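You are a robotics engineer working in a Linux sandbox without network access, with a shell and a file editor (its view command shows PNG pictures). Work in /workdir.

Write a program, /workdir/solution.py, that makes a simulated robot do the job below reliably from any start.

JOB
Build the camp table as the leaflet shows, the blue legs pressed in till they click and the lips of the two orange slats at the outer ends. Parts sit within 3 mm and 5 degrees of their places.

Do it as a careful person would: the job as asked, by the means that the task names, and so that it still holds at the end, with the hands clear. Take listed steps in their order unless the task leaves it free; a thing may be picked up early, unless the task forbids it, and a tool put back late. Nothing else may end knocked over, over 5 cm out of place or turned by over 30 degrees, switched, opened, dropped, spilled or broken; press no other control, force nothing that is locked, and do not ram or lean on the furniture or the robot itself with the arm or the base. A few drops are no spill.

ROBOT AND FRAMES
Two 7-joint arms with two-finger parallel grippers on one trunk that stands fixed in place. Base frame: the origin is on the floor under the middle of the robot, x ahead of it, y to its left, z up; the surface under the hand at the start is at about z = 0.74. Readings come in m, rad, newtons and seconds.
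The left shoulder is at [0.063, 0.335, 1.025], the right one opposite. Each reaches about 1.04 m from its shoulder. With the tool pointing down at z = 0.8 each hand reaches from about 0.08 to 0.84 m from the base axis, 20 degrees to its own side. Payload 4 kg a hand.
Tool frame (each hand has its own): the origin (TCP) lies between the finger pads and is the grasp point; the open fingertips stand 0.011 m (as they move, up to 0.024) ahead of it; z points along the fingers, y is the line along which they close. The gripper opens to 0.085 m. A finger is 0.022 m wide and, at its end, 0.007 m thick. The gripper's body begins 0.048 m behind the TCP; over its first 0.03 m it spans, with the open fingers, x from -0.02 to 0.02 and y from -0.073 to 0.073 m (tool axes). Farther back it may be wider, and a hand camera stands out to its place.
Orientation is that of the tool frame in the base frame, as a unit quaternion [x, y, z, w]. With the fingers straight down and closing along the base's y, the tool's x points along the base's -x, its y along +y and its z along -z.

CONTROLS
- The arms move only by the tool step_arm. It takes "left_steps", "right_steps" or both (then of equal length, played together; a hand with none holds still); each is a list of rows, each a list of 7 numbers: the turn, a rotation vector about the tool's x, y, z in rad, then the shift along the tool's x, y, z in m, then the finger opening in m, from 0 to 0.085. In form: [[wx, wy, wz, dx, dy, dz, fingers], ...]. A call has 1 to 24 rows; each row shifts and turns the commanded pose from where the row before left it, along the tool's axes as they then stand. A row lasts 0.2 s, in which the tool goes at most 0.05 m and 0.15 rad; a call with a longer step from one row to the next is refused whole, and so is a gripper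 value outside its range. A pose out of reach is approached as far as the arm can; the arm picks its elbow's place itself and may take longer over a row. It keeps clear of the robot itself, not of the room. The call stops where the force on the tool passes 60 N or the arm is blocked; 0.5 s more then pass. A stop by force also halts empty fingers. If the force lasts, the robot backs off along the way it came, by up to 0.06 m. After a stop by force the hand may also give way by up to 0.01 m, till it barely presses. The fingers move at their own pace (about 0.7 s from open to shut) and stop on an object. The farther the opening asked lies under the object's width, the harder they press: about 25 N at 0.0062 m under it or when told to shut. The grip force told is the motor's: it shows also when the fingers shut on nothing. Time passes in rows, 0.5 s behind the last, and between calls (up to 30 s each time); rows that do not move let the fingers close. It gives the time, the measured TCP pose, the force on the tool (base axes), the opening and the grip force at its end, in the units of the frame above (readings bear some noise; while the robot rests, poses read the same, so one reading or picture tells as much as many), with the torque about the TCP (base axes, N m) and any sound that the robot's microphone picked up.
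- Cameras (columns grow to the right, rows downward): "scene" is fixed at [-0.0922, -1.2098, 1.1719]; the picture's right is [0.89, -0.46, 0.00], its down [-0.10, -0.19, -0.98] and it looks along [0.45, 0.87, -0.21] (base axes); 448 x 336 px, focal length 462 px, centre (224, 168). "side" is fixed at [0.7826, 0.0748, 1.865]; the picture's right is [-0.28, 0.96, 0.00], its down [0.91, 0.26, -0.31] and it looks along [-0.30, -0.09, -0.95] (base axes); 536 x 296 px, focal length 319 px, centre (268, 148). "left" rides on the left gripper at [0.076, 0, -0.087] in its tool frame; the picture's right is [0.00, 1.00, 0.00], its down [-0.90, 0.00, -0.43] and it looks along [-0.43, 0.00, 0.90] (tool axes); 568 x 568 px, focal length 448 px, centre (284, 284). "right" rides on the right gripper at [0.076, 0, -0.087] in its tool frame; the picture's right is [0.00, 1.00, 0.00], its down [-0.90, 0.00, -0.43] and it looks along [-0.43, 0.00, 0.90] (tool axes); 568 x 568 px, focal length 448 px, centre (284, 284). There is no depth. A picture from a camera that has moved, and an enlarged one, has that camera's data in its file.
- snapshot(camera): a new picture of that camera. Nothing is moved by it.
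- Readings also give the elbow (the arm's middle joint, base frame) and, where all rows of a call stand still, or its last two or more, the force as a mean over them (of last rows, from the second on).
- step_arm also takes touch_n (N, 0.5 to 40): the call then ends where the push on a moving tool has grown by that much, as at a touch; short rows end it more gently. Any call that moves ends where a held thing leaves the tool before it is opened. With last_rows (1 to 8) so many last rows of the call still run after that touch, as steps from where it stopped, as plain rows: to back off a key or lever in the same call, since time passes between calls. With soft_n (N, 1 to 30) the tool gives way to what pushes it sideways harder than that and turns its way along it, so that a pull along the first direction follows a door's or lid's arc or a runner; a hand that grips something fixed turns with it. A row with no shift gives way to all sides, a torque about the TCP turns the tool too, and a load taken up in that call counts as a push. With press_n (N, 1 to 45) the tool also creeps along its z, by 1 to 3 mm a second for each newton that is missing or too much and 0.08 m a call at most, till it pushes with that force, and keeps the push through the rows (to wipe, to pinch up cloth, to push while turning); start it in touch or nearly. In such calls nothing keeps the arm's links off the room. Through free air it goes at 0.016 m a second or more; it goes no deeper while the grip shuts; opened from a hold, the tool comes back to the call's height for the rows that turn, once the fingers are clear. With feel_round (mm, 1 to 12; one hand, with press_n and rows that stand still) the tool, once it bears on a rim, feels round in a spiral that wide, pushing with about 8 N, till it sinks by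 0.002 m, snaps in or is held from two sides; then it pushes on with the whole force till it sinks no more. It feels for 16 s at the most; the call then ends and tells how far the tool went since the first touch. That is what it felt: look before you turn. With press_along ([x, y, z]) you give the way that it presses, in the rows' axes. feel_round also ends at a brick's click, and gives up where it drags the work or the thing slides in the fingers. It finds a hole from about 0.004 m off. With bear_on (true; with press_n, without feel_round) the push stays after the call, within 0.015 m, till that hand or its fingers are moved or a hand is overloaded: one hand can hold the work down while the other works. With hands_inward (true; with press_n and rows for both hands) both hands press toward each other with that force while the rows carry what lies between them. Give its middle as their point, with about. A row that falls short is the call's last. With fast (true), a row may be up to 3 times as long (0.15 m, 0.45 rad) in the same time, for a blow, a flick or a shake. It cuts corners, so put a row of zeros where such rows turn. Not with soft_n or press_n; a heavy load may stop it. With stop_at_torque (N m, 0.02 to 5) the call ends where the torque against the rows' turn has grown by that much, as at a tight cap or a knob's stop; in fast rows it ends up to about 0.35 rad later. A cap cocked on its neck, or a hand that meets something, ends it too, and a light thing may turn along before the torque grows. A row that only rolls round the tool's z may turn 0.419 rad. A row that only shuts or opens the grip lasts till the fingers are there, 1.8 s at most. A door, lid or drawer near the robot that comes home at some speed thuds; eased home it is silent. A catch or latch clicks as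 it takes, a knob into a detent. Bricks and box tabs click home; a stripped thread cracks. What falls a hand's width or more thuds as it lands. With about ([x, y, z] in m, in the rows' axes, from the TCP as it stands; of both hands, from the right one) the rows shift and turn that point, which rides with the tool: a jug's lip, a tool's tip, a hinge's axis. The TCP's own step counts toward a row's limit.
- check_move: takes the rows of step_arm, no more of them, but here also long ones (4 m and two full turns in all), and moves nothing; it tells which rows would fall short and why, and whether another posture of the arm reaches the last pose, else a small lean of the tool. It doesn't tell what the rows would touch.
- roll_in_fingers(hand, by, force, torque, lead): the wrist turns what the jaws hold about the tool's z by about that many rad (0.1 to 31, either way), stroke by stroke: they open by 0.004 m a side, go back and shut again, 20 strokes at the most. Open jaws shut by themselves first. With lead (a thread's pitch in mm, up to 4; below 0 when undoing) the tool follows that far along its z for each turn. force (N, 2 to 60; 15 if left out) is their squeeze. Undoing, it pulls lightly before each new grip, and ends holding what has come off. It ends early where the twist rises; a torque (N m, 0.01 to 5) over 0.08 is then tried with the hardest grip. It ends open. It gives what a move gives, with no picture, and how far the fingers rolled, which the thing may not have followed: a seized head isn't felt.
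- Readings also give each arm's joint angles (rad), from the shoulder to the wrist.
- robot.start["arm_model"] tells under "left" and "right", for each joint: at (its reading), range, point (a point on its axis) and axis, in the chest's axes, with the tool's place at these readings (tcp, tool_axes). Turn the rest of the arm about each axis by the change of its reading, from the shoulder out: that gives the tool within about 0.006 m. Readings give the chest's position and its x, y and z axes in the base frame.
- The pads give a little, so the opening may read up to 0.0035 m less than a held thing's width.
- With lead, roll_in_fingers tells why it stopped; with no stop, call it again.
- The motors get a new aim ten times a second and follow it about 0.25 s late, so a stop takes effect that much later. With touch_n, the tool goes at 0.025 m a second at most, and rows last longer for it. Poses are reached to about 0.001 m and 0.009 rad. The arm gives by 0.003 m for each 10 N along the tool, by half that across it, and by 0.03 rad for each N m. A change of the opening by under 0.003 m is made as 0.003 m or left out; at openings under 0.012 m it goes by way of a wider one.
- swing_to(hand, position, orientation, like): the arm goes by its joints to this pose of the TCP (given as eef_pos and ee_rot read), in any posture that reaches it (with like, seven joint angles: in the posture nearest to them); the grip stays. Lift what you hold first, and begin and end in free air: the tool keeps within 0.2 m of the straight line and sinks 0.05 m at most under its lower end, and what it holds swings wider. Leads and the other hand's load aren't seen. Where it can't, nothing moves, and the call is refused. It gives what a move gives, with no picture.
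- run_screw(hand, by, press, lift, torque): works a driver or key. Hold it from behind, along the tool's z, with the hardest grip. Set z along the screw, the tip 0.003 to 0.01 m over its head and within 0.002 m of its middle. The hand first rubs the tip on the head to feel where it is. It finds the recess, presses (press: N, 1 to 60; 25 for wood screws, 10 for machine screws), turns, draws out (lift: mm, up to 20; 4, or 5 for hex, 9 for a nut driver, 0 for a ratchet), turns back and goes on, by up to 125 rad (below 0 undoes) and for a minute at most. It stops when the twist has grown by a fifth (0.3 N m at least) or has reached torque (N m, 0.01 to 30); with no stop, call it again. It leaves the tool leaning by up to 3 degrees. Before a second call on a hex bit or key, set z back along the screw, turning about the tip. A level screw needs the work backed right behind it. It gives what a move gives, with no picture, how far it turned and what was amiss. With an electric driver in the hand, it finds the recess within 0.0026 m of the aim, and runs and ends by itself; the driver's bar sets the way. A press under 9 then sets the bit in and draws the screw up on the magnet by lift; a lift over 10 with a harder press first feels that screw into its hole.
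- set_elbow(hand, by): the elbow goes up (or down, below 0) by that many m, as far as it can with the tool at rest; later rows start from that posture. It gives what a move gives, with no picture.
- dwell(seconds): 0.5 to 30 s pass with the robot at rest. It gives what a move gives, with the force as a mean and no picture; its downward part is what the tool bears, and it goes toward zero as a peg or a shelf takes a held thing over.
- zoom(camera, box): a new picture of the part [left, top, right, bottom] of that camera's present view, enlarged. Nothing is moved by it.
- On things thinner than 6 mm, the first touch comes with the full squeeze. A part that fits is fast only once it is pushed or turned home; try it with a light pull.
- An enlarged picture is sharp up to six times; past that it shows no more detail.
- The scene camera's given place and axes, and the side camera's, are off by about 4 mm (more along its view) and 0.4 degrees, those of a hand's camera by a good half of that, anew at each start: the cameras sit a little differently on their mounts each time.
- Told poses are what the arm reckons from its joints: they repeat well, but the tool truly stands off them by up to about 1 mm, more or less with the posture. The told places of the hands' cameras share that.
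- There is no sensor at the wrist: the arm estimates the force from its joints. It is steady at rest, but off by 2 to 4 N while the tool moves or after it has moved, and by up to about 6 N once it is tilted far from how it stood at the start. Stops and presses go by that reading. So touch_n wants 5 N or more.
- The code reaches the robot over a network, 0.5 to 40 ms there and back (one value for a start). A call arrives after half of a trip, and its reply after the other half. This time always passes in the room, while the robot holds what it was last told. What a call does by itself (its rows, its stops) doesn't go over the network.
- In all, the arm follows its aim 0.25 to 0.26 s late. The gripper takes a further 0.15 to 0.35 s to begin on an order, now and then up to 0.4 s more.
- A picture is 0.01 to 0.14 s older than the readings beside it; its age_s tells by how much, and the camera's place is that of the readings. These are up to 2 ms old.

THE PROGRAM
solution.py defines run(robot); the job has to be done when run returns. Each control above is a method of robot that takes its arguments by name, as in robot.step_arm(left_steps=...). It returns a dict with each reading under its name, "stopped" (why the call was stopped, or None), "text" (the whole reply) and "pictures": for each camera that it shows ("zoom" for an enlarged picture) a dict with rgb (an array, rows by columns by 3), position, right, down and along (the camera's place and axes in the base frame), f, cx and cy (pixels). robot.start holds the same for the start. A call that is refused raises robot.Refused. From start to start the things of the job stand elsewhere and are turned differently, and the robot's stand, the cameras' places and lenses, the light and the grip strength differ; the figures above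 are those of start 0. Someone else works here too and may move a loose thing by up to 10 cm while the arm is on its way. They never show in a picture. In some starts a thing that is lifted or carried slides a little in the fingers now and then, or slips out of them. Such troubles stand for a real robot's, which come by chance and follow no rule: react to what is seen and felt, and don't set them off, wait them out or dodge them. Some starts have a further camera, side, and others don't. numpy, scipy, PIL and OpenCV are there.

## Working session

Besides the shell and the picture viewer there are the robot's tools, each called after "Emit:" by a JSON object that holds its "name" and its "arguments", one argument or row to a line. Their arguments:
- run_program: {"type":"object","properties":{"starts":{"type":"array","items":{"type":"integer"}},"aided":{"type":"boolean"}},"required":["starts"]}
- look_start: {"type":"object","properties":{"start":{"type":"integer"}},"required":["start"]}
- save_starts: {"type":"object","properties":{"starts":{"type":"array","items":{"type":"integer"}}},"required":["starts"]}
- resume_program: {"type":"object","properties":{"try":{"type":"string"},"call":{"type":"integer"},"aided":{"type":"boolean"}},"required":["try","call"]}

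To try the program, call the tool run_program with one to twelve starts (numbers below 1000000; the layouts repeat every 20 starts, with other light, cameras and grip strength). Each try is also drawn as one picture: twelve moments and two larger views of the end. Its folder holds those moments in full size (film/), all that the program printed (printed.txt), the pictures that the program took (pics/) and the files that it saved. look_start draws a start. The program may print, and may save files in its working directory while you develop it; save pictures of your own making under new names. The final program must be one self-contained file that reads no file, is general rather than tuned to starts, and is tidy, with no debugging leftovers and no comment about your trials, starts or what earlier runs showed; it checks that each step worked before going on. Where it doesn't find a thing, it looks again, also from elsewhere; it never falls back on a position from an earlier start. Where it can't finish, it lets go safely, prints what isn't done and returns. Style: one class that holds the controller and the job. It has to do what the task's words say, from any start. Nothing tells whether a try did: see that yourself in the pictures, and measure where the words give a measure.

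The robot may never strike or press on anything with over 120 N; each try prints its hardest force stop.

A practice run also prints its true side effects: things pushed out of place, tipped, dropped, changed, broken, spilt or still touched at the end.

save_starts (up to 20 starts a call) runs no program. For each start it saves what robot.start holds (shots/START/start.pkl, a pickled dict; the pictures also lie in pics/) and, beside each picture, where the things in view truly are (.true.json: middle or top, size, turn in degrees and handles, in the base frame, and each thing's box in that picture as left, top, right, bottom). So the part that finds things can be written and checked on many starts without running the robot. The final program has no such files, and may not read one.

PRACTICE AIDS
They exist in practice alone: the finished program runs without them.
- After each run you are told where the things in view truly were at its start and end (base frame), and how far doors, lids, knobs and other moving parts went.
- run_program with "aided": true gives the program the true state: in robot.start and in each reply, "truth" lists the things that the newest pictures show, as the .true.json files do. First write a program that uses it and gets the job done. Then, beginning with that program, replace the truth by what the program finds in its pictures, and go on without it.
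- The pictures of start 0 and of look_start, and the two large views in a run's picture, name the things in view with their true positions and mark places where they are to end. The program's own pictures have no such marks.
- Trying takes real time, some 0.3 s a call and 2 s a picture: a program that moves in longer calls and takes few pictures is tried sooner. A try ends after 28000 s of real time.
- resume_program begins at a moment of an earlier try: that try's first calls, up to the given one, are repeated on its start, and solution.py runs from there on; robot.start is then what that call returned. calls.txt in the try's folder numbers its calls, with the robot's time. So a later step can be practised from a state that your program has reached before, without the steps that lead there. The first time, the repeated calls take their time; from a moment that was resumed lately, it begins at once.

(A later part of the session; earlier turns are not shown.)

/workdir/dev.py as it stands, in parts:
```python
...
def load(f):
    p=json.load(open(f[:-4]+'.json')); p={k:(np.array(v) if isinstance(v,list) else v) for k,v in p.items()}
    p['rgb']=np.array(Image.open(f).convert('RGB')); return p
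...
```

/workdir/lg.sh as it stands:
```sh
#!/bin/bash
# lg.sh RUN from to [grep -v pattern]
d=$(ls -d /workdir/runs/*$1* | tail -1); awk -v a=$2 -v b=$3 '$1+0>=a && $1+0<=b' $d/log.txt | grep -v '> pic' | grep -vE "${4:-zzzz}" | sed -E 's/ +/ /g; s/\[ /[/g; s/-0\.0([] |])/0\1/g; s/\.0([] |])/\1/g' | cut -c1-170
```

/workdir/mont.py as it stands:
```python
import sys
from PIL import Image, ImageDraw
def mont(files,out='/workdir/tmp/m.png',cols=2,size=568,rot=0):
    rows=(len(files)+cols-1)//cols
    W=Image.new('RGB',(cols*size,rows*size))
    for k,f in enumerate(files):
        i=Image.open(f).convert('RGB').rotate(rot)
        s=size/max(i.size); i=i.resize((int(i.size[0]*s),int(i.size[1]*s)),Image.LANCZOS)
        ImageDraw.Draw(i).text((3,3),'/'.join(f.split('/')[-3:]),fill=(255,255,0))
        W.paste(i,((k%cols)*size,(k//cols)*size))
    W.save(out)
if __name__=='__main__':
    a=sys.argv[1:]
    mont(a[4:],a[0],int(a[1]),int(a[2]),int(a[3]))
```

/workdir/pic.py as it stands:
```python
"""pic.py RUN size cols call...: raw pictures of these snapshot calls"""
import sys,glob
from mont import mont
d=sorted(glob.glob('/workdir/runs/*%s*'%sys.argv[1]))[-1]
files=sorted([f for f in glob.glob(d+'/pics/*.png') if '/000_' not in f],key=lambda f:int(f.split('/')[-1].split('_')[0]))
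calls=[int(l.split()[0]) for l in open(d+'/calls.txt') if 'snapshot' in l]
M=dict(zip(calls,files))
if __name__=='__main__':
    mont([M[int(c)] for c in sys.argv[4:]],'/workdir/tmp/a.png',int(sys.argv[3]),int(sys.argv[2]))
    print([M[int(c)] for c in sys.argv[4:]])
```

View /workdir/runs/016_start62/film.png

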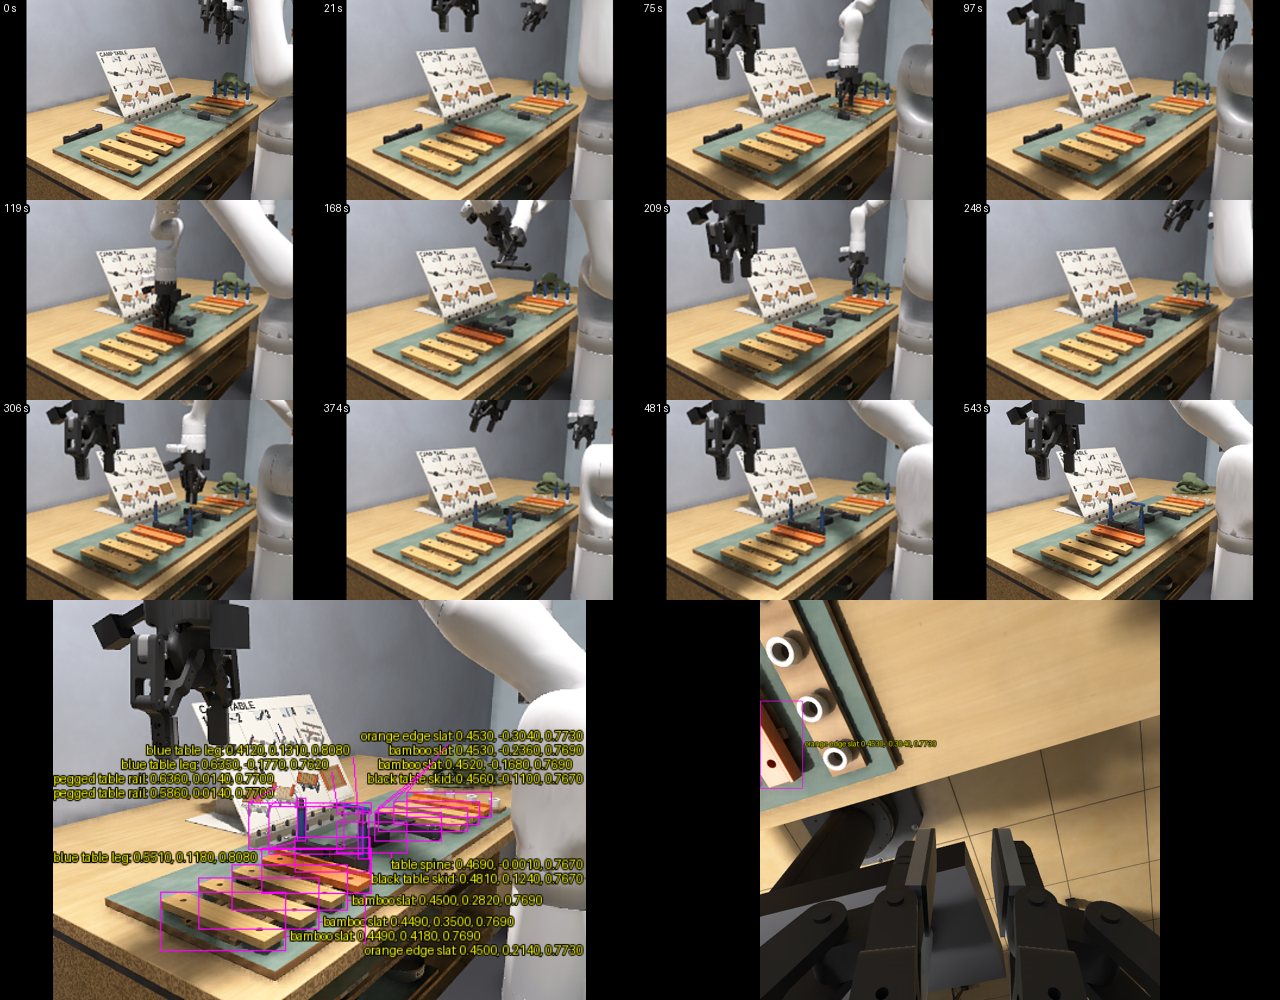

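```bash
cd /workdir && ./lg.sh 016_start62 172 320 'v1[08] |^ *[0-9]+ (orange|bamboo)' | grep -v '> [lr] [0-9]* .*w 85' | head -150
```

```text
 172 > r 4 [380.1 126.7 819.3|179.8 -0.3 60] F [-0.9 -0.1 1.4] w 14 q7 -0.32 
 172 feed = True
 172 bear_down right 30 True 
 173 > r 1 [380.3 127 819.1|179.7 -0.2 59.8] F [-1.4 -1.3 8. ] w 14 q7 -0.31 
 174 > r 1 [380.3 127.6 819|179.8 -0.3 59.8] F [-2.2 -2. 13.1] w 14 q7 -0.32 
 175 > r 1 [380.3 127.5 817.9|179.8 -0.6 59.9] F [-4.4 -3. 19.3] w 14 q7 -0.32 snap
 175 bear_down = True
 176 > r 2 [380.2 126.4 818.1|179.8 -0.3 60] F [-1.2 0.4 2.3] w 14 q7 -0.33 
 176 let_go right 
 177 > r 1 [380.1 126.3 816.9|179.8 -0.3 60] F [-1.1 0.1 -0.2] w 23.7 q7 -0.33 
 178 > r 3 [379.9 126.2 892.2|179.9 -0.5 60] F [-1.4 -1.5 -0.9] w 23.7 q7 -0.27 
 178 confirm right leg[380.4 127.1 760.7|0 0 60.1] (leg,(1,-1)) 
 179 > r 1 [379.6 126.7 922.6|179.9 -0.5 60] F [-1. -0.7 -1.9] w 60.3 q7 -0.25 
 181 > r 2 [379.4 126.4 1002.7|179.6 -0.2 60] F [-1.1 0.3 -1.9] w 60.3 q7 -0.21 
 182 fit spine+3 v2 [451.6 19.7 765.9|0 0 89.9] d [1.1 -1.1 -2.8] 0.2 n2452 s0.59 
 182 fit skid+1 v2 [452.3 126 765.9|0 0 -0.1] d [0.5 -0.1 0. ] 0 n1182 s0.64 
 182 fit leg v2 [381.2 126.9 761.4|0.1 -0.1 60.1] d [0.8 -0.3 0.7] 0.2 n355 s0.61 
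 182 SETBACK the leg does not sit in its place
 182 withdraw 
 182 review 
 221 spine[449.5 19.8 767.3|0 0 90] [('spine', 0)]
 221 skid[450.1 126.1 767.3|0 0 0] [('skid', 1)]
 221 skid[449.5 -87.1 767.3|0 0 0.1] [('skid', -1)]
 221 leg[520 125.9 759.3|0 0 0] [('leg', (1, 1))]
 221 orange[453.1 -303.9 769.9|0.6 0.2 -179.6] 
 221 orange[449.2 213.5 768.8|0.5 0.1 -179.7] 
 221 bamboo[452.6 -236.1 770.6|0 0.1 0.5] 
 221 bamboo[452 -168.1 771.7|0.4 0.4 0.3] 
 221 bamboo[448.6 281.6 769|0.2 0 0.4] 
 221 bamboo[448.1 349.7 769|-0.1 -0.3 0.3] 
 221 bamboo[447.8 417.7 768.8|-0.3 0.2 0.4] 
 221 leg[423.9 -377 766|0.1 -0.1 0] 
 221 leg[369.2 -377.6 765.8|0 -0.4 0] 
 221 rail[635.6 13.2 764.7|-0.4 -0.6 -89.6] 
 221 rail[585.7 12.9 764.9|0.2 -0.6 -89.6] 
 221 mat [488.8 14.8 755.6|0 0 0.5] ['[723.5 -126.8 740|0 0 1.6]']
 221 fill (leg,(1,-1)) t=438 clock=381
 222 take right leg[423.9 -377 766|0.1 -0.1 0] way[0 0 59|180 0 0]34 
 223 > r 5 [424.1 -378.2 964.6|180 -0.1 0] F [-1.6 -0.3 -1.8] w 34.3 q7 0.02 
 224 fit leg v1 [423.9 -377.1 765.2|0.1 0 0] d [0. -0. -0.7] 0.1 n191 s0.67 
 225 > r 2 [424.4 -378.6 898.3|180 0 0] F [-0.7 2.1 -0.8] w 34.3 q7 -0.04 
 226 fit leg v1 [423.8 -377.3 765.1|0 -0.1 0] d [-0.1 -0.2 -0.2] 0.1 n195 s0.66 
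 226 fit leg v2 [423.8 -377.3 765|0 -0.1 0] d [0. 0.1 -0.1] 0.1 n386 s0.65 
 227 > r 1 [424.7 -378.3 889.9|180 -0.1 0] F [-0.6 0.3 -2.5] w 34.3 q7 -0.05 
 228 > r 7 [424.3 -378.8 823.2|180 -0.1 0] F [-0.5 -0.6 -1.8] w 34.3 q7 -0.12 
 229 > r 1 [424.9 -378.1 822.9|180 0 0] F [-1.5 0.3 -2.1] w 14 q7 -0.12 
 229 take = True
 230 > r 3 [424.6 -377.9 852.9|180 -0.1 0] F [-1.1 -0.6 -2.3] w 14 q7 -0.09 
 230 insert right (leg,(1,-1)) [0 0 0|0 0 60] 
 230 line_up right (leg,(1,-1)) [0 0 0|0 0 60] [0. 0. 26.] 
 231 > r 15 [380.1 125.3 916.6|-179.9 0.4 60.3] F [0.2 0.5 -2.5] w 14 q7 -0.22 
 232 fit leg v1 [379.6 123.8 859.7|0.2 0.3 60.2] d [-0.6 -0.7 2.2] 0.3 n220 s0.46 
 232 fit spine+3 v1 [451.1 19.6 765.9|0 0 90] d [1.6 -0.1 -1.4] 0 n1119 s0.61 
 232 fit skid+1 v1 [451.5 126 765.9|0 0 -0.1] d [-0.2 -0. 0. ] 0 n547 s0.60 
 233 > r 10 [382.3 126.2 842.7|-179.9 0.2 60] F [-1.5 1.2 -2.3] w 14 q7 -0.26 
 234 > r 1 [382.3 126.7 838.5|-179.9 0.1 60.1] F [-1.2 0.7 -1.1] w 14 q7 -0.26 
 235 fit leg v1 [381.5 125.4 782|0.3 0.3 60.1] d [-0.4 -0.1 0.1] 0.2 n220 s0.49 
 235 fit spine+3 v2 [451.1 19.7 765.8|0 0 90] d [0.1 0. -0.1] 0 n1774 s0.41 
 235 fit skid+1 v2 [451.5 126 765.8|0 0 0] d [-0.1 -0. 0. ] 0 n974 s0.36 
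 236 > r 1 [382.3 126.8 840.1|-179.9 0.1 60.1] F [-1.4 0.6 -0.7] w 14 q7 -0.26 
 237 fit leg v1 [381.5 125.4 783.1|0.3 0.2 60.1] d [-0.1 -0. -0.1] 0 n219 s0.49 
 237 fit spine+3 v2 [451.1 19.7 765.8|0 0 90] d [0. 0. -0.] 0 n1781 s0.41 
 237 fit skid+1 v2 [451.5 125.9 765.8|0 0 0] d [-0. -0. 0.] 0 n976 s0.36 
 238 > r 1 [381.6 127.4 839.8|179.9 0.1 60.1] F [-0.8 0.1 -0.5] w 14 q7 -0.26 
 239 fit leg v1 [380.7 126.1 783.3|0.3 0.3 60.1] d [0.1 0.1 0.1] 0.1 n220 s0.48 
 239 fit spine+3 v2 [451.1 19.7 765.9|0 0 89.9] d [-0. 0. 0.1] 0 n1779 s0.42 
 239 fit skid+1 v2 [451.5 126 765.9|0 0 -0.1] d [-0. -0. 0.] 0 n974 s0.37 
 240 > r 1 [382.9 127.1 839.9|-179.9 0.1 60.1] F [-2.2 1.8 -1.6] w 14 q7 -0.26 
 241 fit leg v1 [382.2 125.9 783.3|0.3 0.4 60.1] d [-0. 0. 0.] 0 n220 s0.50 
 241 fit spine+3 v2 [451.1 19.7 765.9|0 0 90] d [-0. 0. 0.] 0 n1780 s0.42 
 241 fit skid+1 v2 [451.4 125.9 765.9|0 0 0] d [-0.1 -0. 0. ] 0 n977 s0.37 
 242 > r 1 [381.9 127.5 839.7|179.9 0.1 60.1] F [-0.9 0.9 -2. ] w 14 q7 -0.26 
 242 feed right [-0. -0. -1000.] 0.012 0.014 
 243 > r 5 [381.3 127.8 827.6|179.9 0.1 60.1] F [-1.8 -0.4 -1.3] w 14 q7 -0.27 
 244 > r 4 [382.2 129.9 825.2|179.3 -0.9 60.1] F [-5.4 -3. 15.3] w 14 q7 -0.28 
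 244 feed = False
 245 > r 5 [381.6 127.8 840.3|179.9 0.1 60.1] F [-1.1 -0.5 -2.6] w 14 q7 -0.26 
 245 line_up right (leg,(1,-1)) [0 0 0|0 0 60] [0. 0. 26.] 
 246 > r 2 [382.3 126.1 914.1|179.8 -0.1 60.1] F [-1.6 1.8 -1.7] w 14 q7 -0.23 
 247 fit leg v1 [382.3 125.1 857.7|-0.1 0 60.2] d [0.4 0.1 0.1] 0.2 n220 s0.53 
 247 fit spine+3 v1 [453.4 19.2 765.7|0 0 88.4] d [2.3 -0.6 -0.2] 1.6 n1096 s0.17 BAD
 247 SETBACK the frame is no longer where it was
 247 withdraw 
 248 > r 4 [381.2 126.6 964.3|179.7 -0.2 60.1] F [-1.1 -1.3 -2.6] w 14 q7 -0.20 
 248 review 
 249 > r 12 [378.8 -240.8 1099.9|179.9 -25.2 -0.1] F [0.2 1.3 -2.5] w 14 q7 -0.40 
 251 > r 7 [638.5 -239.5 1101.5|180 -25.2 -0.3] F [-1.4 0.7 -3.2] w 14 q7 -0.30 
 253 > r 7 [639.8 -479 1100|-179.9 -25.2 -0.2] F [-1.4 0.1 -1.5] w 14 q7 0.29 
 255 > r 5 [499.5 -399.7 1099.3|-179.9 -25.2 -0.2] F [-0.8 1.1 -1.3] w 14 q7 0.26 
 257 > r 4 [378.8 -479.9 1099.4|180 -25.2 -0.3] F [-0.7 1.6 -2.7] w 14 q7 0.77 
 261 > r 6 [359.5 -520.3 1018.7|-180 -0.1 -17.2] F [-1.2 0.2 -1.1] w 0 q7 0.27 stopped in row 6 (right hand): the held thing left the tool; the commanded pose is now the 
 261 SETBACK the leg left the right hand
 261 withdraw 
 261 review 
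 300 spine[462.6 23.2 767.5|0 0 83] [('spine', 0)]
 300 skid[475.7 128.6 767.5|0 0 -7] [('skid', 1)]
 300 skid[449.6 -82.8 767.5|0 0 -6.8] [('skid', -1)]
 300 leg[545.1 120 759.5|0 0 -7] [('leg', (1, 1))]
 300 orange[452.8 -304 769.4|0.5 0.1 -179.6] 
 300 orange[449.1 213.5 769|0.3 0.1 -179.7] 
 300 bamboo[452.3 -236.3 770.2|0.1 0.2 0.5] 
 300 bamboo[451.8 -168.1 771.2|0.4 0.4 0.4] 
 300 bamboo[448.6 281.7 769.2|0.2 -0.1 0.4] 
 300 bamboo[448.1 349.7 769.1|-0.1 -0.5 0.3] 
 300 bamboo[447.9 417.8 769|-0.2 0.1 0.4] 
 300 leg[368.4 -378.3 765.7|0.1 -0.1 0] 
 300 rail[635.4 13.5 764.9|-0.4 -0.5 -89.6] 
 300 rail[585.5 13.2 764.7|0.1 -0.4 -89.6] 
 300 mat [488.8 14.8 755.6|0 0 0.5] ['[723.5 -126.8 740|0 0 1.6]']
 300 fill (leg,(1,-1)) t=550 clock=504
 301 take right leg[368.4 -378.3 765.7|0.1 -0.1 0] way[0 0 59|180 0 0]34 
 302 > r 4 [368.3 -379.1 964|180 -0.2 0.2] F [-0.6 0.6 -2.1] w 34.3 q7 0.01 
 303 fit leg v1 [368.9 -378.5 765.3|0 -0.1 0] d [0.6 -0.2 -0.4] 0 n191 s0.70 
 304 > r 2 [368.7 -379.5 898.6|-179.8 -0.2 0] F [-0.9 -0.1 -1.6] w 34.3 q7 -0.11 
 305 fit leg v1 [368.8 -378.6 765.2|0 -0.3 0] d [-0.1 -0.1 -0.2] 0.2 n195 s0.70 
 305 fit leg v2 [369.1 -378.6 765.8|0 -0.2 0] d [0.3 0. 0.6] 0.1 n390 s0.69 
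 306 > r 1 [368.3 -379.2 891.3|-179.8 -0.2 0] F [-2.2 -0.2 -0.1] w 34.3 q7 -0.13 
 307 > r 7 [369 -379.4 823.5|-179.8 -0.3 0] F [-2.9 -0.1 -0.2] w 34.3 q7 -0.29 
 308 > r 1 [369 -379.4 823.6|-179.8 -0.3 0] F [-2.7 -0.3 -0.3] w 14 q7 -0.29 
 308 take = True
 309 > r 3 [368.6 -379.3 853.8|-179.8 -0.3 0] F [-2.5 0.6 -2.1] w 14 q7 -0.23 
 309 insert right (leg,(1,-1)) [0 0 0|0 0 60] 
 309 line_up right (leg,(1,-1)) [0 0 0|0 0 60] [0. 0. 26.] 
 310 > r 21 [352.7 135.9 917.7|180 0 53] F [-1.3 -0.9 -1.7] w 14 q7 -0.49 
 311 > r 2 [352.3 135.9 918|-179.9 -0.1 53] F [-1.3 -0.8 -1.7] w 14 q7 -0.49 
 312 > r 2 [352.3 136 918|-179.9 -0.1 53] F [-1.3 -0.7 -1.7] w 14 q7 -0.49 
 313 > r 2 [352.3 136 917.9|-179.9 -0.1 53] F [-1.4 -0.8 -1.6] w 14 q7 -0.49 
 313 SETBACK the right hand did not get through
 313 withdraw 
 314 > r 4 [352.3 136 917.9|-179.9 -0.1 53] F [-1.2 -0.8 -1.8] w 14 q7 -0.49 
 314 lay_aside right 
 314 set_down right [591 -177 755.6|0 0 0.5] 
 315 > r 11 [592.4 -166.8 807.1|-178.4 -0.1 0.8] F [-5.7 9.7 16.4] w 13.5 q7 -0.63 
 316 > r 1 [590.9 -186.6 833.2|178.4 0.1 0.3] F [1.8 -0.6 -0.7] w 13.5 q7 -0.64 
 317 > r 1 [590.5 -175.7 844.6|179.8 -0.2 0.3] F [-1.8 0. -1.8] w 13.5 q7 -0.64 
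 318 fit leg v1 [589.6 -176 785.7|-0.4 1.1 0.3] d [-1.3 0. -0.2] 1.3 n221 s0.30 
 319 > r 1 [590.5 -176 834.8|180 -1.3 0.3] F [-0.7 1.2 -0.4] w 13.5 q7 -0.65 
 320 > r 3 [590.1 -176 814.5|179.9 -1.3 0.2] F [-1.6 -0.1 -1.4] w 13.5 q7 -0.66 
 320 let_go right 
```

```bash
cd /workdir && python - <<'E'
import pickle
r=pickle.load(open('runs/016_start62/rec.pkl','rb'))
for i in (310,311,314): print(i,r[i][2]['text'][:1500],'\n')
r=pickle.load(open('runs/016_start64/rec.pkl','rb'))
for i in (127,): print(i,r[i][2]['text'][:700],'\n')
E
./lg.sh 016_start66 24 200 'v1[08] |^ *[0-9]+ (orange|bamboo|leg|rail)' | grep -v '> [lr] [0-9]* .*w 85' | sed -n '18,135p'
```

```text
310 clock: 527.4
left_eef_pos: [0.3605, 0.5196, 1.0199]
left_ee_rot: [0.988, 0.151, -0.001, 0.0]
left_contact_force: [0.6, 1.1, 1.5]
left_torque: [-0.02, 0.0, 0.0]
left_opening: 0.0853
left_finger_force: 0.1
left_joint angles: [-2.777, -0.848, -1.244, 1.761, -0.794, 1.684, 1.264]
left_elbow: [0.355, 0.207, 1.2991]
right_eef_pos: [0.3527, 0.1359, 0.9177]
right_ee_rot: [0.895, 0.446, 0.0, 0.0]
right_contact_force: [-1.3, -0.9, -1.7]
right_torque: [0.09, -0.23, 0.2]
right_opening: 0.014
right_finger_force: 32.1
right_joint angles: [0.609, 0.813, -0.803, 1.292, 0.579, 1.271, -0.492]
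right_elbow: [0.3123, -0.1629, 1.317]
right hand out of reach, approached as far as the arm can: row 20 (row 20: the arm would meet the other arm; short by 0.027 m and 0.0 rad)
right joints allow a turn about the tool's z of: [2.793, 0.0]
chest position: [-0.0001, 0.0001, 1.0249]
chest axes: [[1.0, 0.0, 0.0], [0.0, 1.0, 0.0], [0.0, 0.0, 1.0]] 

311 clock: 528.1
left_eef_pos: [0.3605, 0.5196, 1.0199]
left_ee_rot: [0.988, 0.151, -0.001, 0.0]
left_contact_force: [0.7, 1.1, 1.4]
left_torque: [-0.02, 0.0, 0.0]
left_opening: 0.0853
left_finger_force: 0.0
left_joint angles: [-2.777, -0.848, -1.244, 1.761, -0.794, 1.684, 1.264]
left_elbow: [0.355, 0.207, 1.2991]
right_eef_pos: [0.3523, 0.1359, 0.918]
right_ee_rot: [0.895, 0.446, 0.0, -0.001]
right_contact_force: [-1.3, -0.8, -1.7]
right_torque: [0.08, -0.23, 0.21]
right_opening: 0.014
right_finger_force: 31.5
right_joint angles: [0.609, 0.813, -0.803, 1.292, 0.578, 1.269, -0.492]
right_elbow: [0.3123, -0.1629, 1.317]
right hand out of reach, approached as far as the arm can: row 1 (row 1: the arm would meet the other arm; short by 0.027 m and 0.0 rad)
right joints allow a turn about the tool's z of: [2.793, 0.0]
chest position: [-0.0001, 0.0001, 1.0249]
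chest axes: [[1.0, 0.0, 0.0], [0.0, 1.0, 0.0], [0.0, 0.0, 1.0]] 

314 clock: 530.3
left_eef_pos: [0.3605, 0.5196, 1.0199]
left_ee_rot: [0.988, 0.151, -0.001, 0.0]
left_contact_force: [0.7, 1.1, 1.5]
left_torque: [-0.02, 0.0, -0.01]
left_opening: 0.0853
left_finger_force: 0.1
left_joint angles: [-2.777, -0.848, -1.244, 1.761, -0.794, 1.684, 1.264]
left_elbow: [0.355, 0.207, 1.2991]
right_eef_pos: [0.3523, 0.136, 0.9179]
right_ee_rot: [0.895, 0.446, 0.0, -0.001]
right_contact_force: [-1.2, -0.8, -1.8]
right_torque: [0.09, -0.22, 0.21]
right_opening: 0.014
right_finger_force: 31.5
right_joint angles: [0.609, 0.813, -0.803, 1.292, 0.578, 1.269, -0.492]
right_elbow: [0.3123, -0.1629, 1.317]
right hand out of reach, approached as far as the arm can: row 1 (row 1: the arm would meet the other arm; short by 0.013 m and 0.0 rad)
right joints allow a turn about the tool's z of: [2.793, 0.0]
chest position: [-0.0001, 0.0001, 1.0249]
chest axes: [[1.0, 0.0, 0.0], [0.0, 1.0, 0.0], [0.0, 0.0, 1.0]] 

127 clock: 210.9
left_eef_pos: [0.4684, -0.1654, 0.984]
left_ee_rot: [1.0, 0.004, -0.004, -0.003]
left_contact_force: [0.6, 1.3, -0.4]
left_torque: [-0.17, -0.1, 0.03]
left_opening: 0.06
left_finger_force: 0.1
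left_joint angles: [0.667, 1.012, -0.878, 0.618, 0.714, 1.698, -1.141]
left_elbow: [0.3432, 0.1171, 1.252]
right_eef_pos: [0.4282, -0.2414, 1.1004]
right_ee_rot: [0.977, -0.002, 0.214, -0.002]
right_contact_force: [-1.6, -1.8, 0.4]
right_torque: [0.15, -0.04, 0.04]
right_opening: 0.0847
right_finger_force: 0.0
right_joint angles: [-0.037, -0.129, -0.325, 1.885, 0.094, 0.967, -0.337]
right_elbow: [0.0041, -0.3341, 1.442]
right hand out of reach, approached as far as the arm can: row 8 (row  

 37 > r 1 [531.2 111.5 781.8|179.3 1.1 91.5] F [-0.4 0.8 1.4] w 54 q7 0.56 
 38 > r 2 [530.8 111.3 821.7|179.3 1.1 91.5] F [-0.8 0.2 1.4] w 54 q7 0.56 
 38 confirm right spine[531.4 108.2 766.5|-0.1 0.1 91.1] (spine,0) 
 39 > r 1 [530.3 112.5 851.8|179.3 1.1 91.5] F [-0.6 -0.1 2.6] w 60.1 q7 0.58 
 41 > r 2 [529.4 114.3 932.2|179.3 0.9 91.5] F [-0.7 0.1 1.2] w 60.1 q7 0.62 
 42 fit spine v2 [533.4 110 765.1|-2.8 0.7 91.3] d [1.9 1.8 -1.4] 2.8 n962 s0.61 
 42 fill (skid,1) t=189 clock=90
 43 > r 17 [359.7 -521 1019.1|-179.8 -0.1 -17.1] F [-0.3 0.4 0.5] w 60.1 q7 0.27 
 43 take left skid[819.5 422.8 760.7|-7 5.4 -22.6] way[-40.2 0 16.5|180 30 180]38 
 44 > l 23 [747.4 467.2 880.8|-172.4 24.5 161.2] F [0.8 -0.1 -1. ] w 38.5 q7 -2.28 
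 45 fit skid v1 [821 423.3 758.9|-2.2 5.6 -22.7] d [1.5 0.5 -1.8] 4.8 n581 s0.67 
 46 > l 2 [771.7 445.9 815.9|-177.4 24.5 158.7] F [-0.5 -0.2 -1. ] w 38.5 q7 -2.30 
 47 fit skid v1 [821.1 422.8 758.9|-3.2 5.5 -22.5] d [0.1 -0.5 0. ] 1 n453 s0.61 
 47 fit skid v2 [821.1 423.2 758.9|-2 5.5 -22.8] d [0.1 0.3 -0. ] 1.3 n1030 s0.64 
 47 fit skid v2 [821.2 423.2 758.9|-2 5.5 -22.8] d [0. 0. -0.] 0 n1030 s0.64 
 47 fit skid v2 [826.9 420 756.5|87.8 4.1 -22.2] d [5.7 -3.2 -2.4] 1.5 n981 s0.41 
 47 fit skid v2 [821 423.2 759|178 5.7 -22.8] d [-0.2 0.1 0.1] 0.2 n984 s0.63 
 47 fit skid v2 [828.6 419.4 752.7|-93.9 4.8 -22.6] d [7.5 -3.8 -6.2] 2 n849 s0.41 
 48 > l 1 [775.3 444.5 808.6|-178.1 24.5 158.4] F [1.7 -1.4 -2.6] w 38.5 q7 -2.30 
 49 > l 4 [786 438.5 778.5|-178 24.4 158.4] F [0.1 -0.9 -0.8] w 38.5 q7 -2.30 
 50 > l 1 [786 438.6 778.8|-178 24.4 158.4] F [-0.3 -0.7 -0.4] w 18 q7 -2.30 
 50 take = True
 51 > l 3 [786.3 438.4 808.7|-178.2 24.3 158.3] F [0.7 -0.9 -1.5] w 18 q7 -2.32 
 51 insert left (skid,1) [0 0 0|0 0 180] 
 51 line_up left (skid,1) [0 0 0|0 0 180] [-0.6 28. 1. ] 
 52 > l 24 [637.8 304.1 898.4|-171.5 11.7 50.6] F [1.8 0.7 -0.7] w 18 q7 -1.01 
 53 > l 11 [570.4 243.5 859.7|-179.8 30.1 1.5] F [2.2 0.9 1.5] w 18 q7 -0.35 
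 54 fit skid v1 [530.6 242.7 843.6|-0.5 0.1 -178.7] d [1. 0. 0.8] 0.4 n314 s0.45 
 54 fit spine v1 [532.6 110.7 767.1|0 0 91.9] d [-0.7 0.7 -0. ] 0.6 n297 s0.50 
 54 fit spine v1 [532.7 110.7 767.1|0 0 91.9] d [0. 0. -0.] 0 n297 s0.50 
 55 > l 3 [568.4 244.6 804|179.7 30 1.7] F [2.3 1.1 0.4] w 18 q7 -0.35 
 56 > l 3 [568.4 244.7 783.4|179.7 30.2 1.7] F [1.2 2.1 1.4] w 18 q7 -0.35 
 57 fit skid v1 [528.9 243.1 767.9|0 0 -178.2] d [0. -0.1 0. ] 0.1 n315 s0.53 
 57 fit spine v2 [530.5 110.6 767.1|0 0 90.9] d [-2.1 -0.1 0. ] 1 n365 s0.48 
 57 fit spine v2 [530.5 110.6 767.1|0 0 90.9] d [-0. -0. 0.] 0 n365 s0.48 
 58 > l 1 [568.4 244.6 783.1|179.7 30.3 0.6] F [0.9 2.1 0. ] w 18 q7 -0.34 
 59 fit skid v1 [527.9 243.5 767|-0.1 0 -179.3] d [-0.5 -0.1 -0.2] 0.1 n315 s0.55 
 59 fit spine v2 [530.4 110.6 767.1|0 0 90.8] d [-0.1 -0. 0. ] 0.1 n363 s0.53 
 59 fit spine v2 [530.4 110.6 767.1|0 0 90.8] d [-0. 0. 0.] 0 n364 s0.53 
 60 > l 1 [568.4 244.4 784.7|179.7 30.1 0.8] F [2. 1.2 0.1] w 18 q7 -0.34 
 61 fit skid v1 [528 243.5 768.5|0 -0.1 -179.3] d [-0.4 -0.1 -0.1] 0.1 n319 s0.56 
 61 fit spine v2 [530.5 110.6 767.1|0 0 90.9] d [0.1 0. 0. ] 0.1 n368 s0.52 
 61 fit spine v2 [530.4 110.6 767.1|0 0 90.8] d [-0.1 -0. 0. ] 0 n369 s0.52 
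 61 feed left [22.3 -999.8 -0. ] 0.013 0.016 
 62 > l 5 [568.6 231.3 784.7|179.7 30.1 0.8] F [1.8 2.2 1.2] w 18 q7 -0.35 
 63 > l 5 [568.9 215.1 784.3|179.7 30.3 0.6] F [2.7 1.5 -0.5] w 18 q7 -0.37 
 63 feed = True
 64 > l 1 [569 215.2 784.3|179.7 30.3 0.8] F [2.9 1.2 -0.6] w 18 q7 -0.37 
 64 let_go left 
 65 > l 1 [569.1 215.2 784.5|179.7 30.1 0.8] F [3.1 1.2 1.2] w 28.1 q7 -0.37 
 66 > l 2 [588.4 215.1 819.3|179.7 30.1 0.6] F [0.1 1. 0.2] w 28.1 q7 -0.34 
 66 confirm left skid[528.9 215.6 767.1|0 0 -179.2] (skid,1) 
 67 > l 1 [603.8 215.6 845.3|179.7 30.1 0.8] F [0.7 1.5 1.9] w 60.1 q7 -0.31 
 69 > l 2 [602.4 222.3 904.1|179.6 30 0.9] F [2. 0.1 -1. ] w 60.1 q7 -0.21 
 70 > l 1 [602.7 222.4 908.6|179.6 29.9 0.9] F [0.1 0.7 0.5] w 60.1 q7 -0.22 
 71 > l 1 [601.7 223.3 911.1|179.3 29.4 0.7] F [1.2 2. 0.2] w 60.1 q7 -0.21 
 72 > l 1 [602.9 224.6 916.8|179.4 29.1 1] F [1.3 -0.2 0.1] w 60.1 q7 -0.18 
 73 fit spine v2 [532.6 108.8 767.1|0 0 91.3] d [2.2 -1.9 -0. ] 0.5 n780 s0.42 
 73 fit spine v2 [532.6 108.7 767.1|0 0 91.4] d [0. -0.1 -0. ] 0 n779 s0.42 
 73 fit skid v2 [529.5 214.4 766.7|0.4 0 -179.3] d [0.6 -1.2 -0.4] 0.4 n1068 s0.62 
 73 fill (skid,-1) t=216 clock=136
 73 take left skid[786.2 -208.6 761.9|-9.6 8.3 -59.2] way[-52.9 0 15.2|180 42 180]38 
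 74 > l 24 [603.7 224.9 915.7|179.4 29.1 1] F [0.4 0.4 1.1] w 38.2 q7 -0.18 
 75 > l 24 [742.6 -105.2 875.9|-168.4 33.3 128.2] F [0.3 0.7 0. ] w 38.2 q7 -2.29 
 76 fit skid v1 [786.6 -210.2 761.6|-12.1 7 -59.3] d [0.4 -1.6 -0.3] 2.8 n539 s0.59 
 77 > l 2 [756.7 -143.4 817.3|-165.4 34.2 130.2] F [0.8 1. 0.9] w 38.2 q7 -2.34 
 78 fit skid v1 [786.8 -210.7 761.6|-12 7 -59] d [0.2 -0.5 0. ] 0.3 n333 s0.63 
 78 fit skid v2 [786.7 -210.5 761.6|-11.9 7 -59] d [-0.1 0.2 0. ] 0.1 n844 s0.58 
 78 fit skid v2 [786.6 -210.2 761.7|-11.7 7 -59.1] d [-0.1 0.3 0.1] 0.1 n838 s0.58 
 78 fit skid v2 [788.4 -213.2 761.3|82.8 5.9 -59] d [1.7 -2.7 -0.3] 4.8 n746 s0.35 
 78 fit skid v2 [786.5 -209.9 761.8|168.3 7.2 -59.1] d [-0.3 0.6 0.2] 0.3 n787 s0.56 
 78 fit skid v2 [787.8 -210.4 762.4|-102.9 6.4 -59.4] d [1.1 0.1 0.8] 1.3 n883 s0.43 
 79 > l 1 [758.1 -147.6 810|-165.4 34.2 130.8] F [1.3 1.7 0. ] w 38.2 q7 -2.35 
 80 > l 4 [763.5 -165.4 784.9|-165.4 34.2 130.8] F [0.4 0.6 0.2] w 38.2 q7 -2.42 
 81 > l 1 [763.7 -165.3 785.1|-165.5 34.2 130.9] F [0.7 0.3 0.6] w 18 q7 -2.42 
 81 take = True
 82 > l 3 [763.1 -165.7 814.3|-165.6 34 130.8] F [0.3 -0.6 -1. ] w 18 q7 -2.45 
 82 insert left (skid,-1) [0 0 0|0 0 0] 
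 82 line_up left (skid,-1) [0 0 0|0 0 0] [0.7 -28. 1. ] 
 83 > l 24 [641.2 -103.9 935|155.7 -20 9.8] F [0.4 -1. -1. ] w 18 q7 -0.63 
 84 > l 24 [510.1 -38.4 933.2|-153.8 29.7 -139.5] F [1. -2.5 -1.7] w 18 q7 0.78 
 85 > l 8 [482.3 -25.8 859.2|-179.9 41.9 -178.5] F [-0.1 -1.8 -0.7] w 18 q7 0.86 
 86 fit skid v1 [534.4 -24.3 842|0.2 0.3 1.8] d [-1. 0.2 -2.2] 0.7 n217 s0.65 
 86 fit spine+1 v1 [530.9 109.7 767.1|0 0 91.2] d [-1.7 1. -0. ] 0.1 n311 s0.52 
 86 fit spine v1 [530.9 109.7 767.1|0 0 91.2] d [0. -0. -0.] 0 n311 s0.52 
 87 > l 3 [481.6 -24.5 805.7|-179.3 42.4 -178.6] F [1.2 -1.8 -2.7] w 18 q7 0.59 
 88 > l 3 [481.7 -24.6 785.5|-179.3 42.4 -178.6] F [1.3 -1.9 -1.8] w 18 q7 0.50 
 89 fit skid v1 [532.8 -23.9 766.5|-0.1 1.8 1.4] d [-0.9 0.1 -2.6] 2 n209 s0.56 
 89 fit spine+1 v2 [531.3 110.2 767.1|0 0 91] d [0.4 0.5 0. ] 0.2 n431 s0.50 
 89 fit spine v2 [531.3 110.2 767.1|0 0 91] d [-0. 0. 0.] 0 n430 s0.50 
 90 > l 1 [482.1 -23.6 786.5|-179.2 44.5 -179.1] F [0.2 -1.3 -2.4] w 18 q7 0.42 
 91 fit skid v1 [534 -23.4 769.1|-0.1 -0.1 0.9] d [0.1 -0. -0. ] 0.1 n209 s0.55 
 91 fit spine+1 v2 [531.2 109.8 767.1|0 0 91.1] d [-0.1 -0.4 0. ] 0.1 n457 s0.50 
 91 fit spine v2 [531.1 109.8 767.1|0 0 91.1] d [-0. -0. 0.] 0 n456 s0.50 
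 92 > l 1 [481.9 -23.4 784.9|-179.1 44.4 -179] F [0.2 -0.9 -3. ] w 18 q7 0.42 
 93 fit skid v1 [534.1 -23.4 767.6|-0.1 -0.1 1] d [0.3 0.1 -0. ] 0.1 n209 s0.56 
 93 fit spine+1 v2 [531.2 110 767.1|0 0 91.1] d [0.1 0.2 0. ] 0.1 n440 s0.49 
 93 fit spine v2 [531.2 110 767.1|0 0 91.1] d [-0. -0. 0.] 0 n440 s0.49 
 93 feed left [-23.8 999.7 0. ] 0.013 0.016 
 94 > l 5 [481.5 -10 784.8|-179.1 44.4 -179] F [-0.3 -3. -2.3] w 18 q7 0.37 
 95 > l 4 [480.9 5.3 785.3|-179.1 44.4 -179] F [0.5 -2.1 -3. ] w 18 q7 0.31 
 95 feed = True
 96 > l 1 [480.8 5 785.3|-179.2 44.4 -178.9] F [0.5 -2.3 -3.2] w 18 q7 0.31 
 96 let_go left 
 97 > l 1 [480.9 5 785.5|-179.2 44.4 -178.9] F [0.8 -2. -1.7] w 28.1 q7 0.31 
 98 > l 2 [452.5 5 813.8|-179.1 44.4 -179] F [0.7 -1.6 -2.2] w 28.1 q7 0.38 
 98 confirm left skid[533.2 5 767.1|0 0 1.1] (skid,-1) 
 99 > l 1 [431.6 5.1 835.2|-179.1 44.4 -179] F [-0.2 -1.7 -2.1] w 60.1 q7 0.45 
 101 > l 2 [375.3 4.9 892.1|-179 44.4 -179.1] F [-0.1 -2.9 -3.1] w 60.1 q7 0.64 
 102 fit spine+1 v2 [532 111.8 767.1|0 0 90.3] d [0.8 1.8 -0. ] 0.8 n971 s0.32 
 102 fit spine v2 [532.1 111.8 767.1|0 0 90.3] d [0. -0. -0.] 0 n856 s0.36 
 102 fit skid v2 [533.8 4.9 766.7|0 0.1 0.5] d [0.6 -0.1 -0.4] 0.6 n889 s0.56 
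 102 fill (leg,(1,1)) t=250 clock=182
 102 take left leg[480.1 -293.7 764.8|-0.3 0.5 0] way[0 0 59|180 -24 -60]34 
 103 > l 22 [453.7 -243.3 953.3|179.3 -24.1 -59.5] F [0.4 -1.1 1.1] w 33.8 q7 -0.03 
 104 fit leg v1 [480.4 -293.5 764.6|-0.3 0.4 0] d [0.4 0.2 -0.2] 0.1 n121 s0.74 
 105 > l 2 [466.1 -266.9 893.9|179.4 -24.2 -59.7] F [1.1 0.2 1.2] w 33.8 q7 -0.04 
 106 fit leg v1 [480.8 -293.5 765.3|-0.1 0.2 0] d [0.4 -0. 0.7] 0.3 n122 s0.82 
```

```bash
cd /workdir && ./lg.sh 016_start66 106 280 'v1[08] |^ *[0-9]+ (orange|bamboo|rail)' | grep -v '> [lr] [0-9]* .*w 85' | head -100; python pic.py 016_start66 380 3 100 102 114
```

```text
 106 fit leg v1 [480.8 -293.5 765.3|-0.1 0.2 0] d [0.4 -0. 0.7] 0.3 n122 s0.82 
 106 fit leg v2 [481 -293.5 763.8|-0.1 0.1 0] d [0.2 0. -1.5] 0.2 n241 s0.76 
 107 > l 1 [467.4 -269.3 885.1|180 -24.3 -59.9] F [0.7 0.8 0.1] w 33.8 q7 -0.05 
 108 > l 7 [481.3 -293.4 824.1|180 -24.3 -59.9] F [0.7 -0.2 -0.2] w 33.8 q7 -0.05 
 109 > l 1 [481.3 -293.5 824.5|180 -24.3 -59.9] F [1.1 0. 0.2] w 14 q7 -0.05 
 109 take = True
 110 > l 3 [481.3 -293.8 854.4|180 -24.3 -59.9] F [-0.8 -0.2 0. ] w 14 q7 -0.04 
 110 insert left (leg,(1,1)) [0 0 0|0 0 90] 
 110 line_up left (leg,(1,1)) [0 0 0|0 0 90] [0. 0. 26.] 
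 111 > l 24 [600.7 217.2 919|-180 -23.8 29.6] F [-0.8 -2.2 -1.2] w 14 q7 -0.92 
 112 fit leg v1 [598.7 215.9 859.6|0.6 0.5 89.6] d [-1.7 -1.2 -0.6] 0.6 n179 s0.55 
 112 fit spine+2 v1 [530.4 108.2 767.1|0 0 90.4] d [-1.6 -3.6 -0. ] 0.1 n91 s0.18 BAD
 112 SETBACK the frame is no longer where it was
 112 withdraw 
 113 > l 4 [600.1 216.9 968.6|-179.9 -23.8 29.7] F [1.5 -1.3 -1.3] w 14 q7 -0.90 
 113 review 
 124 > l 7 [379 239.7 1098.5|179.7 -25.2 0.2] F [0.9 -0.9 -0.1] w 14 q7 -0.69 
 127 > l 7 [379.5 -0.2 1099.7|179.7 -25.3 0.2] F [0.6 -0.2 0.1] w 14 q7 -1.18 
 129 > l 7 [639.6 -0.2 1101.1|179.7 -25.2 0.3] F [1.2 -1.7 -0.6] w 14 q7 -0.64 
 131 > l 7 [638.1 240.4 1100.6|179.7 -25.2 0.3] F [0.2 -2.3 -0.6] w 14 q7 -0.20 
 133 > l 7 [509.7 459.6 1098.6|179.6 -25.1 0.3] F [0.8 -1.9 -1.8] w 14 q7 0.50 
 134 leg[508.8 459 1039|-0.7 0.2 60.1] 
 134 spine[530.9 112.4 766.3|0 0 90.4] [('spine', 0)]
 134 skid[532.7 5.5 766.3|0 0 0.5] [('skid', -1)]
 134 orange[564.5 -218.1 768.5|0.2 0 -178.7] 
 134 orange[552.3 300.3 770.7|-0.4 -0.3 -178.8] 
 134 bamboo[563 -149.9 769|0.3 0.1 1.3] 
 134 bamboo[561.5 -82.2 768.9|-0.2 0 1.3] 
 134 bamboo[549.4 435.3 770.9|-0.2 0.5 1.4] 
 134 bamboo[550.9 367.8 770.3|0 0.3 1.2] 
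 134 bamboo[548 503.5 770.7|0.3 0.3 1.2] 
 134 leg[645.8 -289.4 765.2|0 0 0] 
 134 leg[590.5 -290.6 765|-0.1 0.2 0] 
 134 leg[535.5 -292.2 765.2|-0.3 0.1 0] 
 134 rail[742.1 103 763.5|0.3 0 -88.7] 
 134 rail[692.3 101.9 763.8|0.5 0 -88.7] 
 134 skid[529.3 237 766.2|-0.2 0.2 0.9] 
 134 mat [597.9 101.4 755.1|0 0 1.3] ['[823.2 130.1 740|0 0 -3]']
 134 lay_aside left 
 134 set_down left [693 294 755.1|0 0 1.3] 
 135 > l 12 [694.8 292.8 845.5|-179.6 -24.7 -58.7] F [-0.1 0. 1.2] w 14 q7 1.38 
 136 fit leg v1 [694.3 293.8 785.7|0 -0.3 1.5] d [0.1 0.1 -0.3] 0.1 n180 s0.53 
 137 > l 1 [694.5 292.6 835.7|-179.6 -24.7 -58.7] F [0.3 -1.1 0.5] w 14 q7 1.39 
 138 > l 3 [694.8 292.8 815.5|-179.7 -24.7 -58.5] F [-0.6 -0.9 0.6] w 14 q7 1.40 
 138 let_go left 
 139 > l 1 [694.7 292.8 815.5|-179.7 -24.7 -58.5] F [-0.4 -0.7 0.9] w 24.1 q7 1.40 
 140 > l 4 [677.8 319.7 883.3|-179.7 -24.7 -58.5] F [0.8 0.8 1. ] w 24.1 q7 1.39 
 140 fill (skid,1) t=320 clock=266
 140 shift_aside skid[529.3 237 766.2|-0.2 0.2 0.9] 
 140 take left skid[529.3 237 766.2|-0.2 0.2 0.9] way[32 0 16.1|180 0 0]38 
 141 > l 19 [562.6 237.3 892|179.8 0.2 1.1] F [0.6 -1.4 0.2] w 38.2 q7 -0.03 
 142 fit skid v1 [528.7 236.5 766.1|-0.4 0.2 1.1] d [-0.6 -0.4 -0.1] 0.3 n475 s0.56 
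 143 > l 2 [561.1 237 821.3|179.7 -0.1 1.3] F [-0.2 1.8 -0.3] w 38.2 q7 -0.00 
 144 fit skid v1 [528.1 236.2 766.3|-0.3 0.2 0.9] d [-0.6 -0.3 0.2] 0.3 n451 s0.61 
 144 fit skid v2 [528.4 236.3 766.5|-0.1 0 0.9] d [0.3 0. 0.2] 0.2 n939 s0.55 
 144 fit skid v2 [528.4 236.3 766.7|0 0 0.9] d [0.1 0. 0.1] 0.1 n940 s0.55 
 144 fit skid v2 [529.1 233.3 763.6|90.5 0.3 0.8] d [0.7 -3. -2.9] 0.7 n877 s0.30 BAD
 144 fit skid v2 [528.3 236.3 766.4|-180 -0.1 0.9] d [-0. 0. -0.1] 0.2 n883 s0.50 
 144 fit skid v2 [527.5 234.7 764.1|-95.1 0.3 0.6] d [-0.9 -1.6 -2.5] 5 n1003 s0.34 
 145 > l 1 [561.3 236.6 814.3|179.5 -0.2 1.3] F [0.6 0.5 0.3] w 38.2 q7 0.00 
 146 > l 4 [561.2 236.8 781.8|179.5 -0.2 1.3] F [1.4 -0.3 1.5] w 38.2 q7 0.01 
 147 > l 1 [561.4 236.6 782.8|179.5 -0.2 1.3] F [0.2 0.8 1.1] w 18 q7 0.01 
 147 take = True
 148 > l 3 [561.1 236.2 812.9|179.7 -0.3 1.1] F [0.8 -0.2 -1.2] w 18 q7 0.01 
 148 shift_aside = left
 148 lay_aside left 
 148 set_down left [690 417 767.1|0 0 91.3] 
 149 > l 17 [689.8 448.9 812.3|179.7 0.2 91.2] F [0.6 -0.3 -2.1] w 18 q7 -1.08 
 150 fit skid v1 [690 415.8 796.9|-0.2 0.7 91.1] d [0.1 -0.7 0.4] 0.4 n276 s0.54 
 151 > l 1 [689.4 449.4 802.4|179.6 -0.4 91.6] F [1. -1.1 0.6] w 18 q7 -1.09 
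 152 > l 3 [690.3 449.5 782.6|179.4 -0.4 91.6] F [0.9 0.1 -0.8] w 18 q7 -1.08 
 152 let_go left 
 153 > l 1 [690.4 449.5 782.7|179.5 -0.3 91.7] F [0.8 -0.2 -0.1] w 28.1 q7 -1.08 
 154 > l 2 [689.6 449.6 822.9|179.5 -0.3 91.7] F [2.5 0. -0.6] w 28.1 q7 -1.10 
 154 take left skid[691.4 416.9 766.6|-0.5 0 91.6] way[32 0 16.1|180 0 0]38 
 155 > l 2 [689.5 448.9 892.8|179.4 0 91.7] F [0.7 -0.4 -0.4] w 38.2 q7 -1.13 
 156 fit skid v1 [690.4 416.4 767.9|1.3 -0.1 91.6] d [-1. -0.5 1.3] 1.8 n572 s0.61 
 157 > l 2 [690.9 448.4 823|-178.9 0 91.6] F [0.5 0.4 -0.1] w 38.2 q7 -1.12 
 158 fit skid v1 [691 416.8 767.6|2.2 0 91.5] d [0.6 0.3 -0.3] 0.9 n472 s0.61 
 158 fit skid v2 [690.7 416.3 767.2|3.7 0.3 91.5] d [-0.3 -0.4 -0.4] 1.5 n1137 s0.61 
 158 fit skid v2 [690.6 416.2 766.9|4.1 0.4 91.6] d [-0. -0.2 -0.3] 0.4 n1151 s0.62 
 158 fit skid v2 [691.8 416.2 768.8|94.1 -1.9 90.8] d [1.1 -0.2 1.6] 2.3 n1114 s0.35 
 158 fit skid v2 [690.6 415.7 766.3|-176.1 0.3 91.6] d [-0.1 -0.6 -0.9] 0.3 n1084 s0.61 
 158 fit skid v2 [691.4 414.8 766.1|-86.4 0.8 91.4] d [0.7 -1.6 -1.1] 0.5 n1073 s0.47 
 159 > l 1 [693.3 448.9 814.8|-176.6 0.4 91.7] F [0.7 -0.1 1.1] w 38.2 q7 -1.15 
 160 > l 4 [691.8 448.5 782.1|-176.6 0.4 91.6] F [1.9 0.4 0.8] w 38.2 q7 -1.13 
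 161 > l 1 [691.8 448.6 783|-176.6 0.4 91.6] F [1.3 1. -0.2] w 18 q7 -1.14 
 161 take = True
 162 > l 3 [691.1 449.1 813|-176.5 0.4 91.6] F [0.9 0.5 -1.6] w 18 q7 -1.15 
 162 insert left (skid,1) [0 0 0|0 0 0] 
 162 line_up left (skid,1) [0 0 0|0 0 0] [-0.2 28. 1. ] 
 163 > l 15 [563.1 245.3 858.2|179.9 -0.3 0.5] F [-0.4 -0.2 -0.4] w 18 q7 0.03 
 164 fit skid v1 [531.5 244.8 842|0 -0.5 0.5] d [0.2 -0. -0.2] 0.2 n279 s0.53 
 164 fit spine+1 v1 [537.3 113.5 766.3|0 0 91.8] d [6.4 1.1 -0. ] 1.4 n301 s0.11 BAD
 164 SETBACK the frame is no longer where it was
 164 withdraw 
 165 > l 4 [564.1 245.5 908.1|179.8 -0.1 0.6] F [0. 1. -1.6] w 18 q7 0.00 
 165 review 
 176 > l 7 [380.2 240.2 1099.2|-180 -24.8 0.3] F [-0.9 -2.9 -2.8] w 18 q7 -0.60 
 179 > l 7 [381.5 1.3 1099.8|179.8 -25 0.2] F [2. -1.5 -2. ] w 18 q7 -1.20 Traceback (most recent call last):
  File "/workdir/pic.py", line 9, in <module>
    mont([M[int(c)] for c in sys.argv[4:]],'/workdir/tmp/a.png',int(sys.argv[3]),int(sys.argv[2]))
          ~^^^^^^^^
KeyError: 114
```

```bash
cd /workdir && python pic.py 016_start66 400 3 73 86 100 102 112 164
```

```text
['/workdir/runs/016_start66/pics/088_left.png', '/workdir/runs/016_start66/pics/104_left.png', '/workdir/runs/016_start66/pics/120_left.png', '/workdir/runs/016_start66/pics/122_left.png', '/workdir/runs/016_start66/pics/134_left.png', '/workdir/runs/016_start66/pics/191_left.png']
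```

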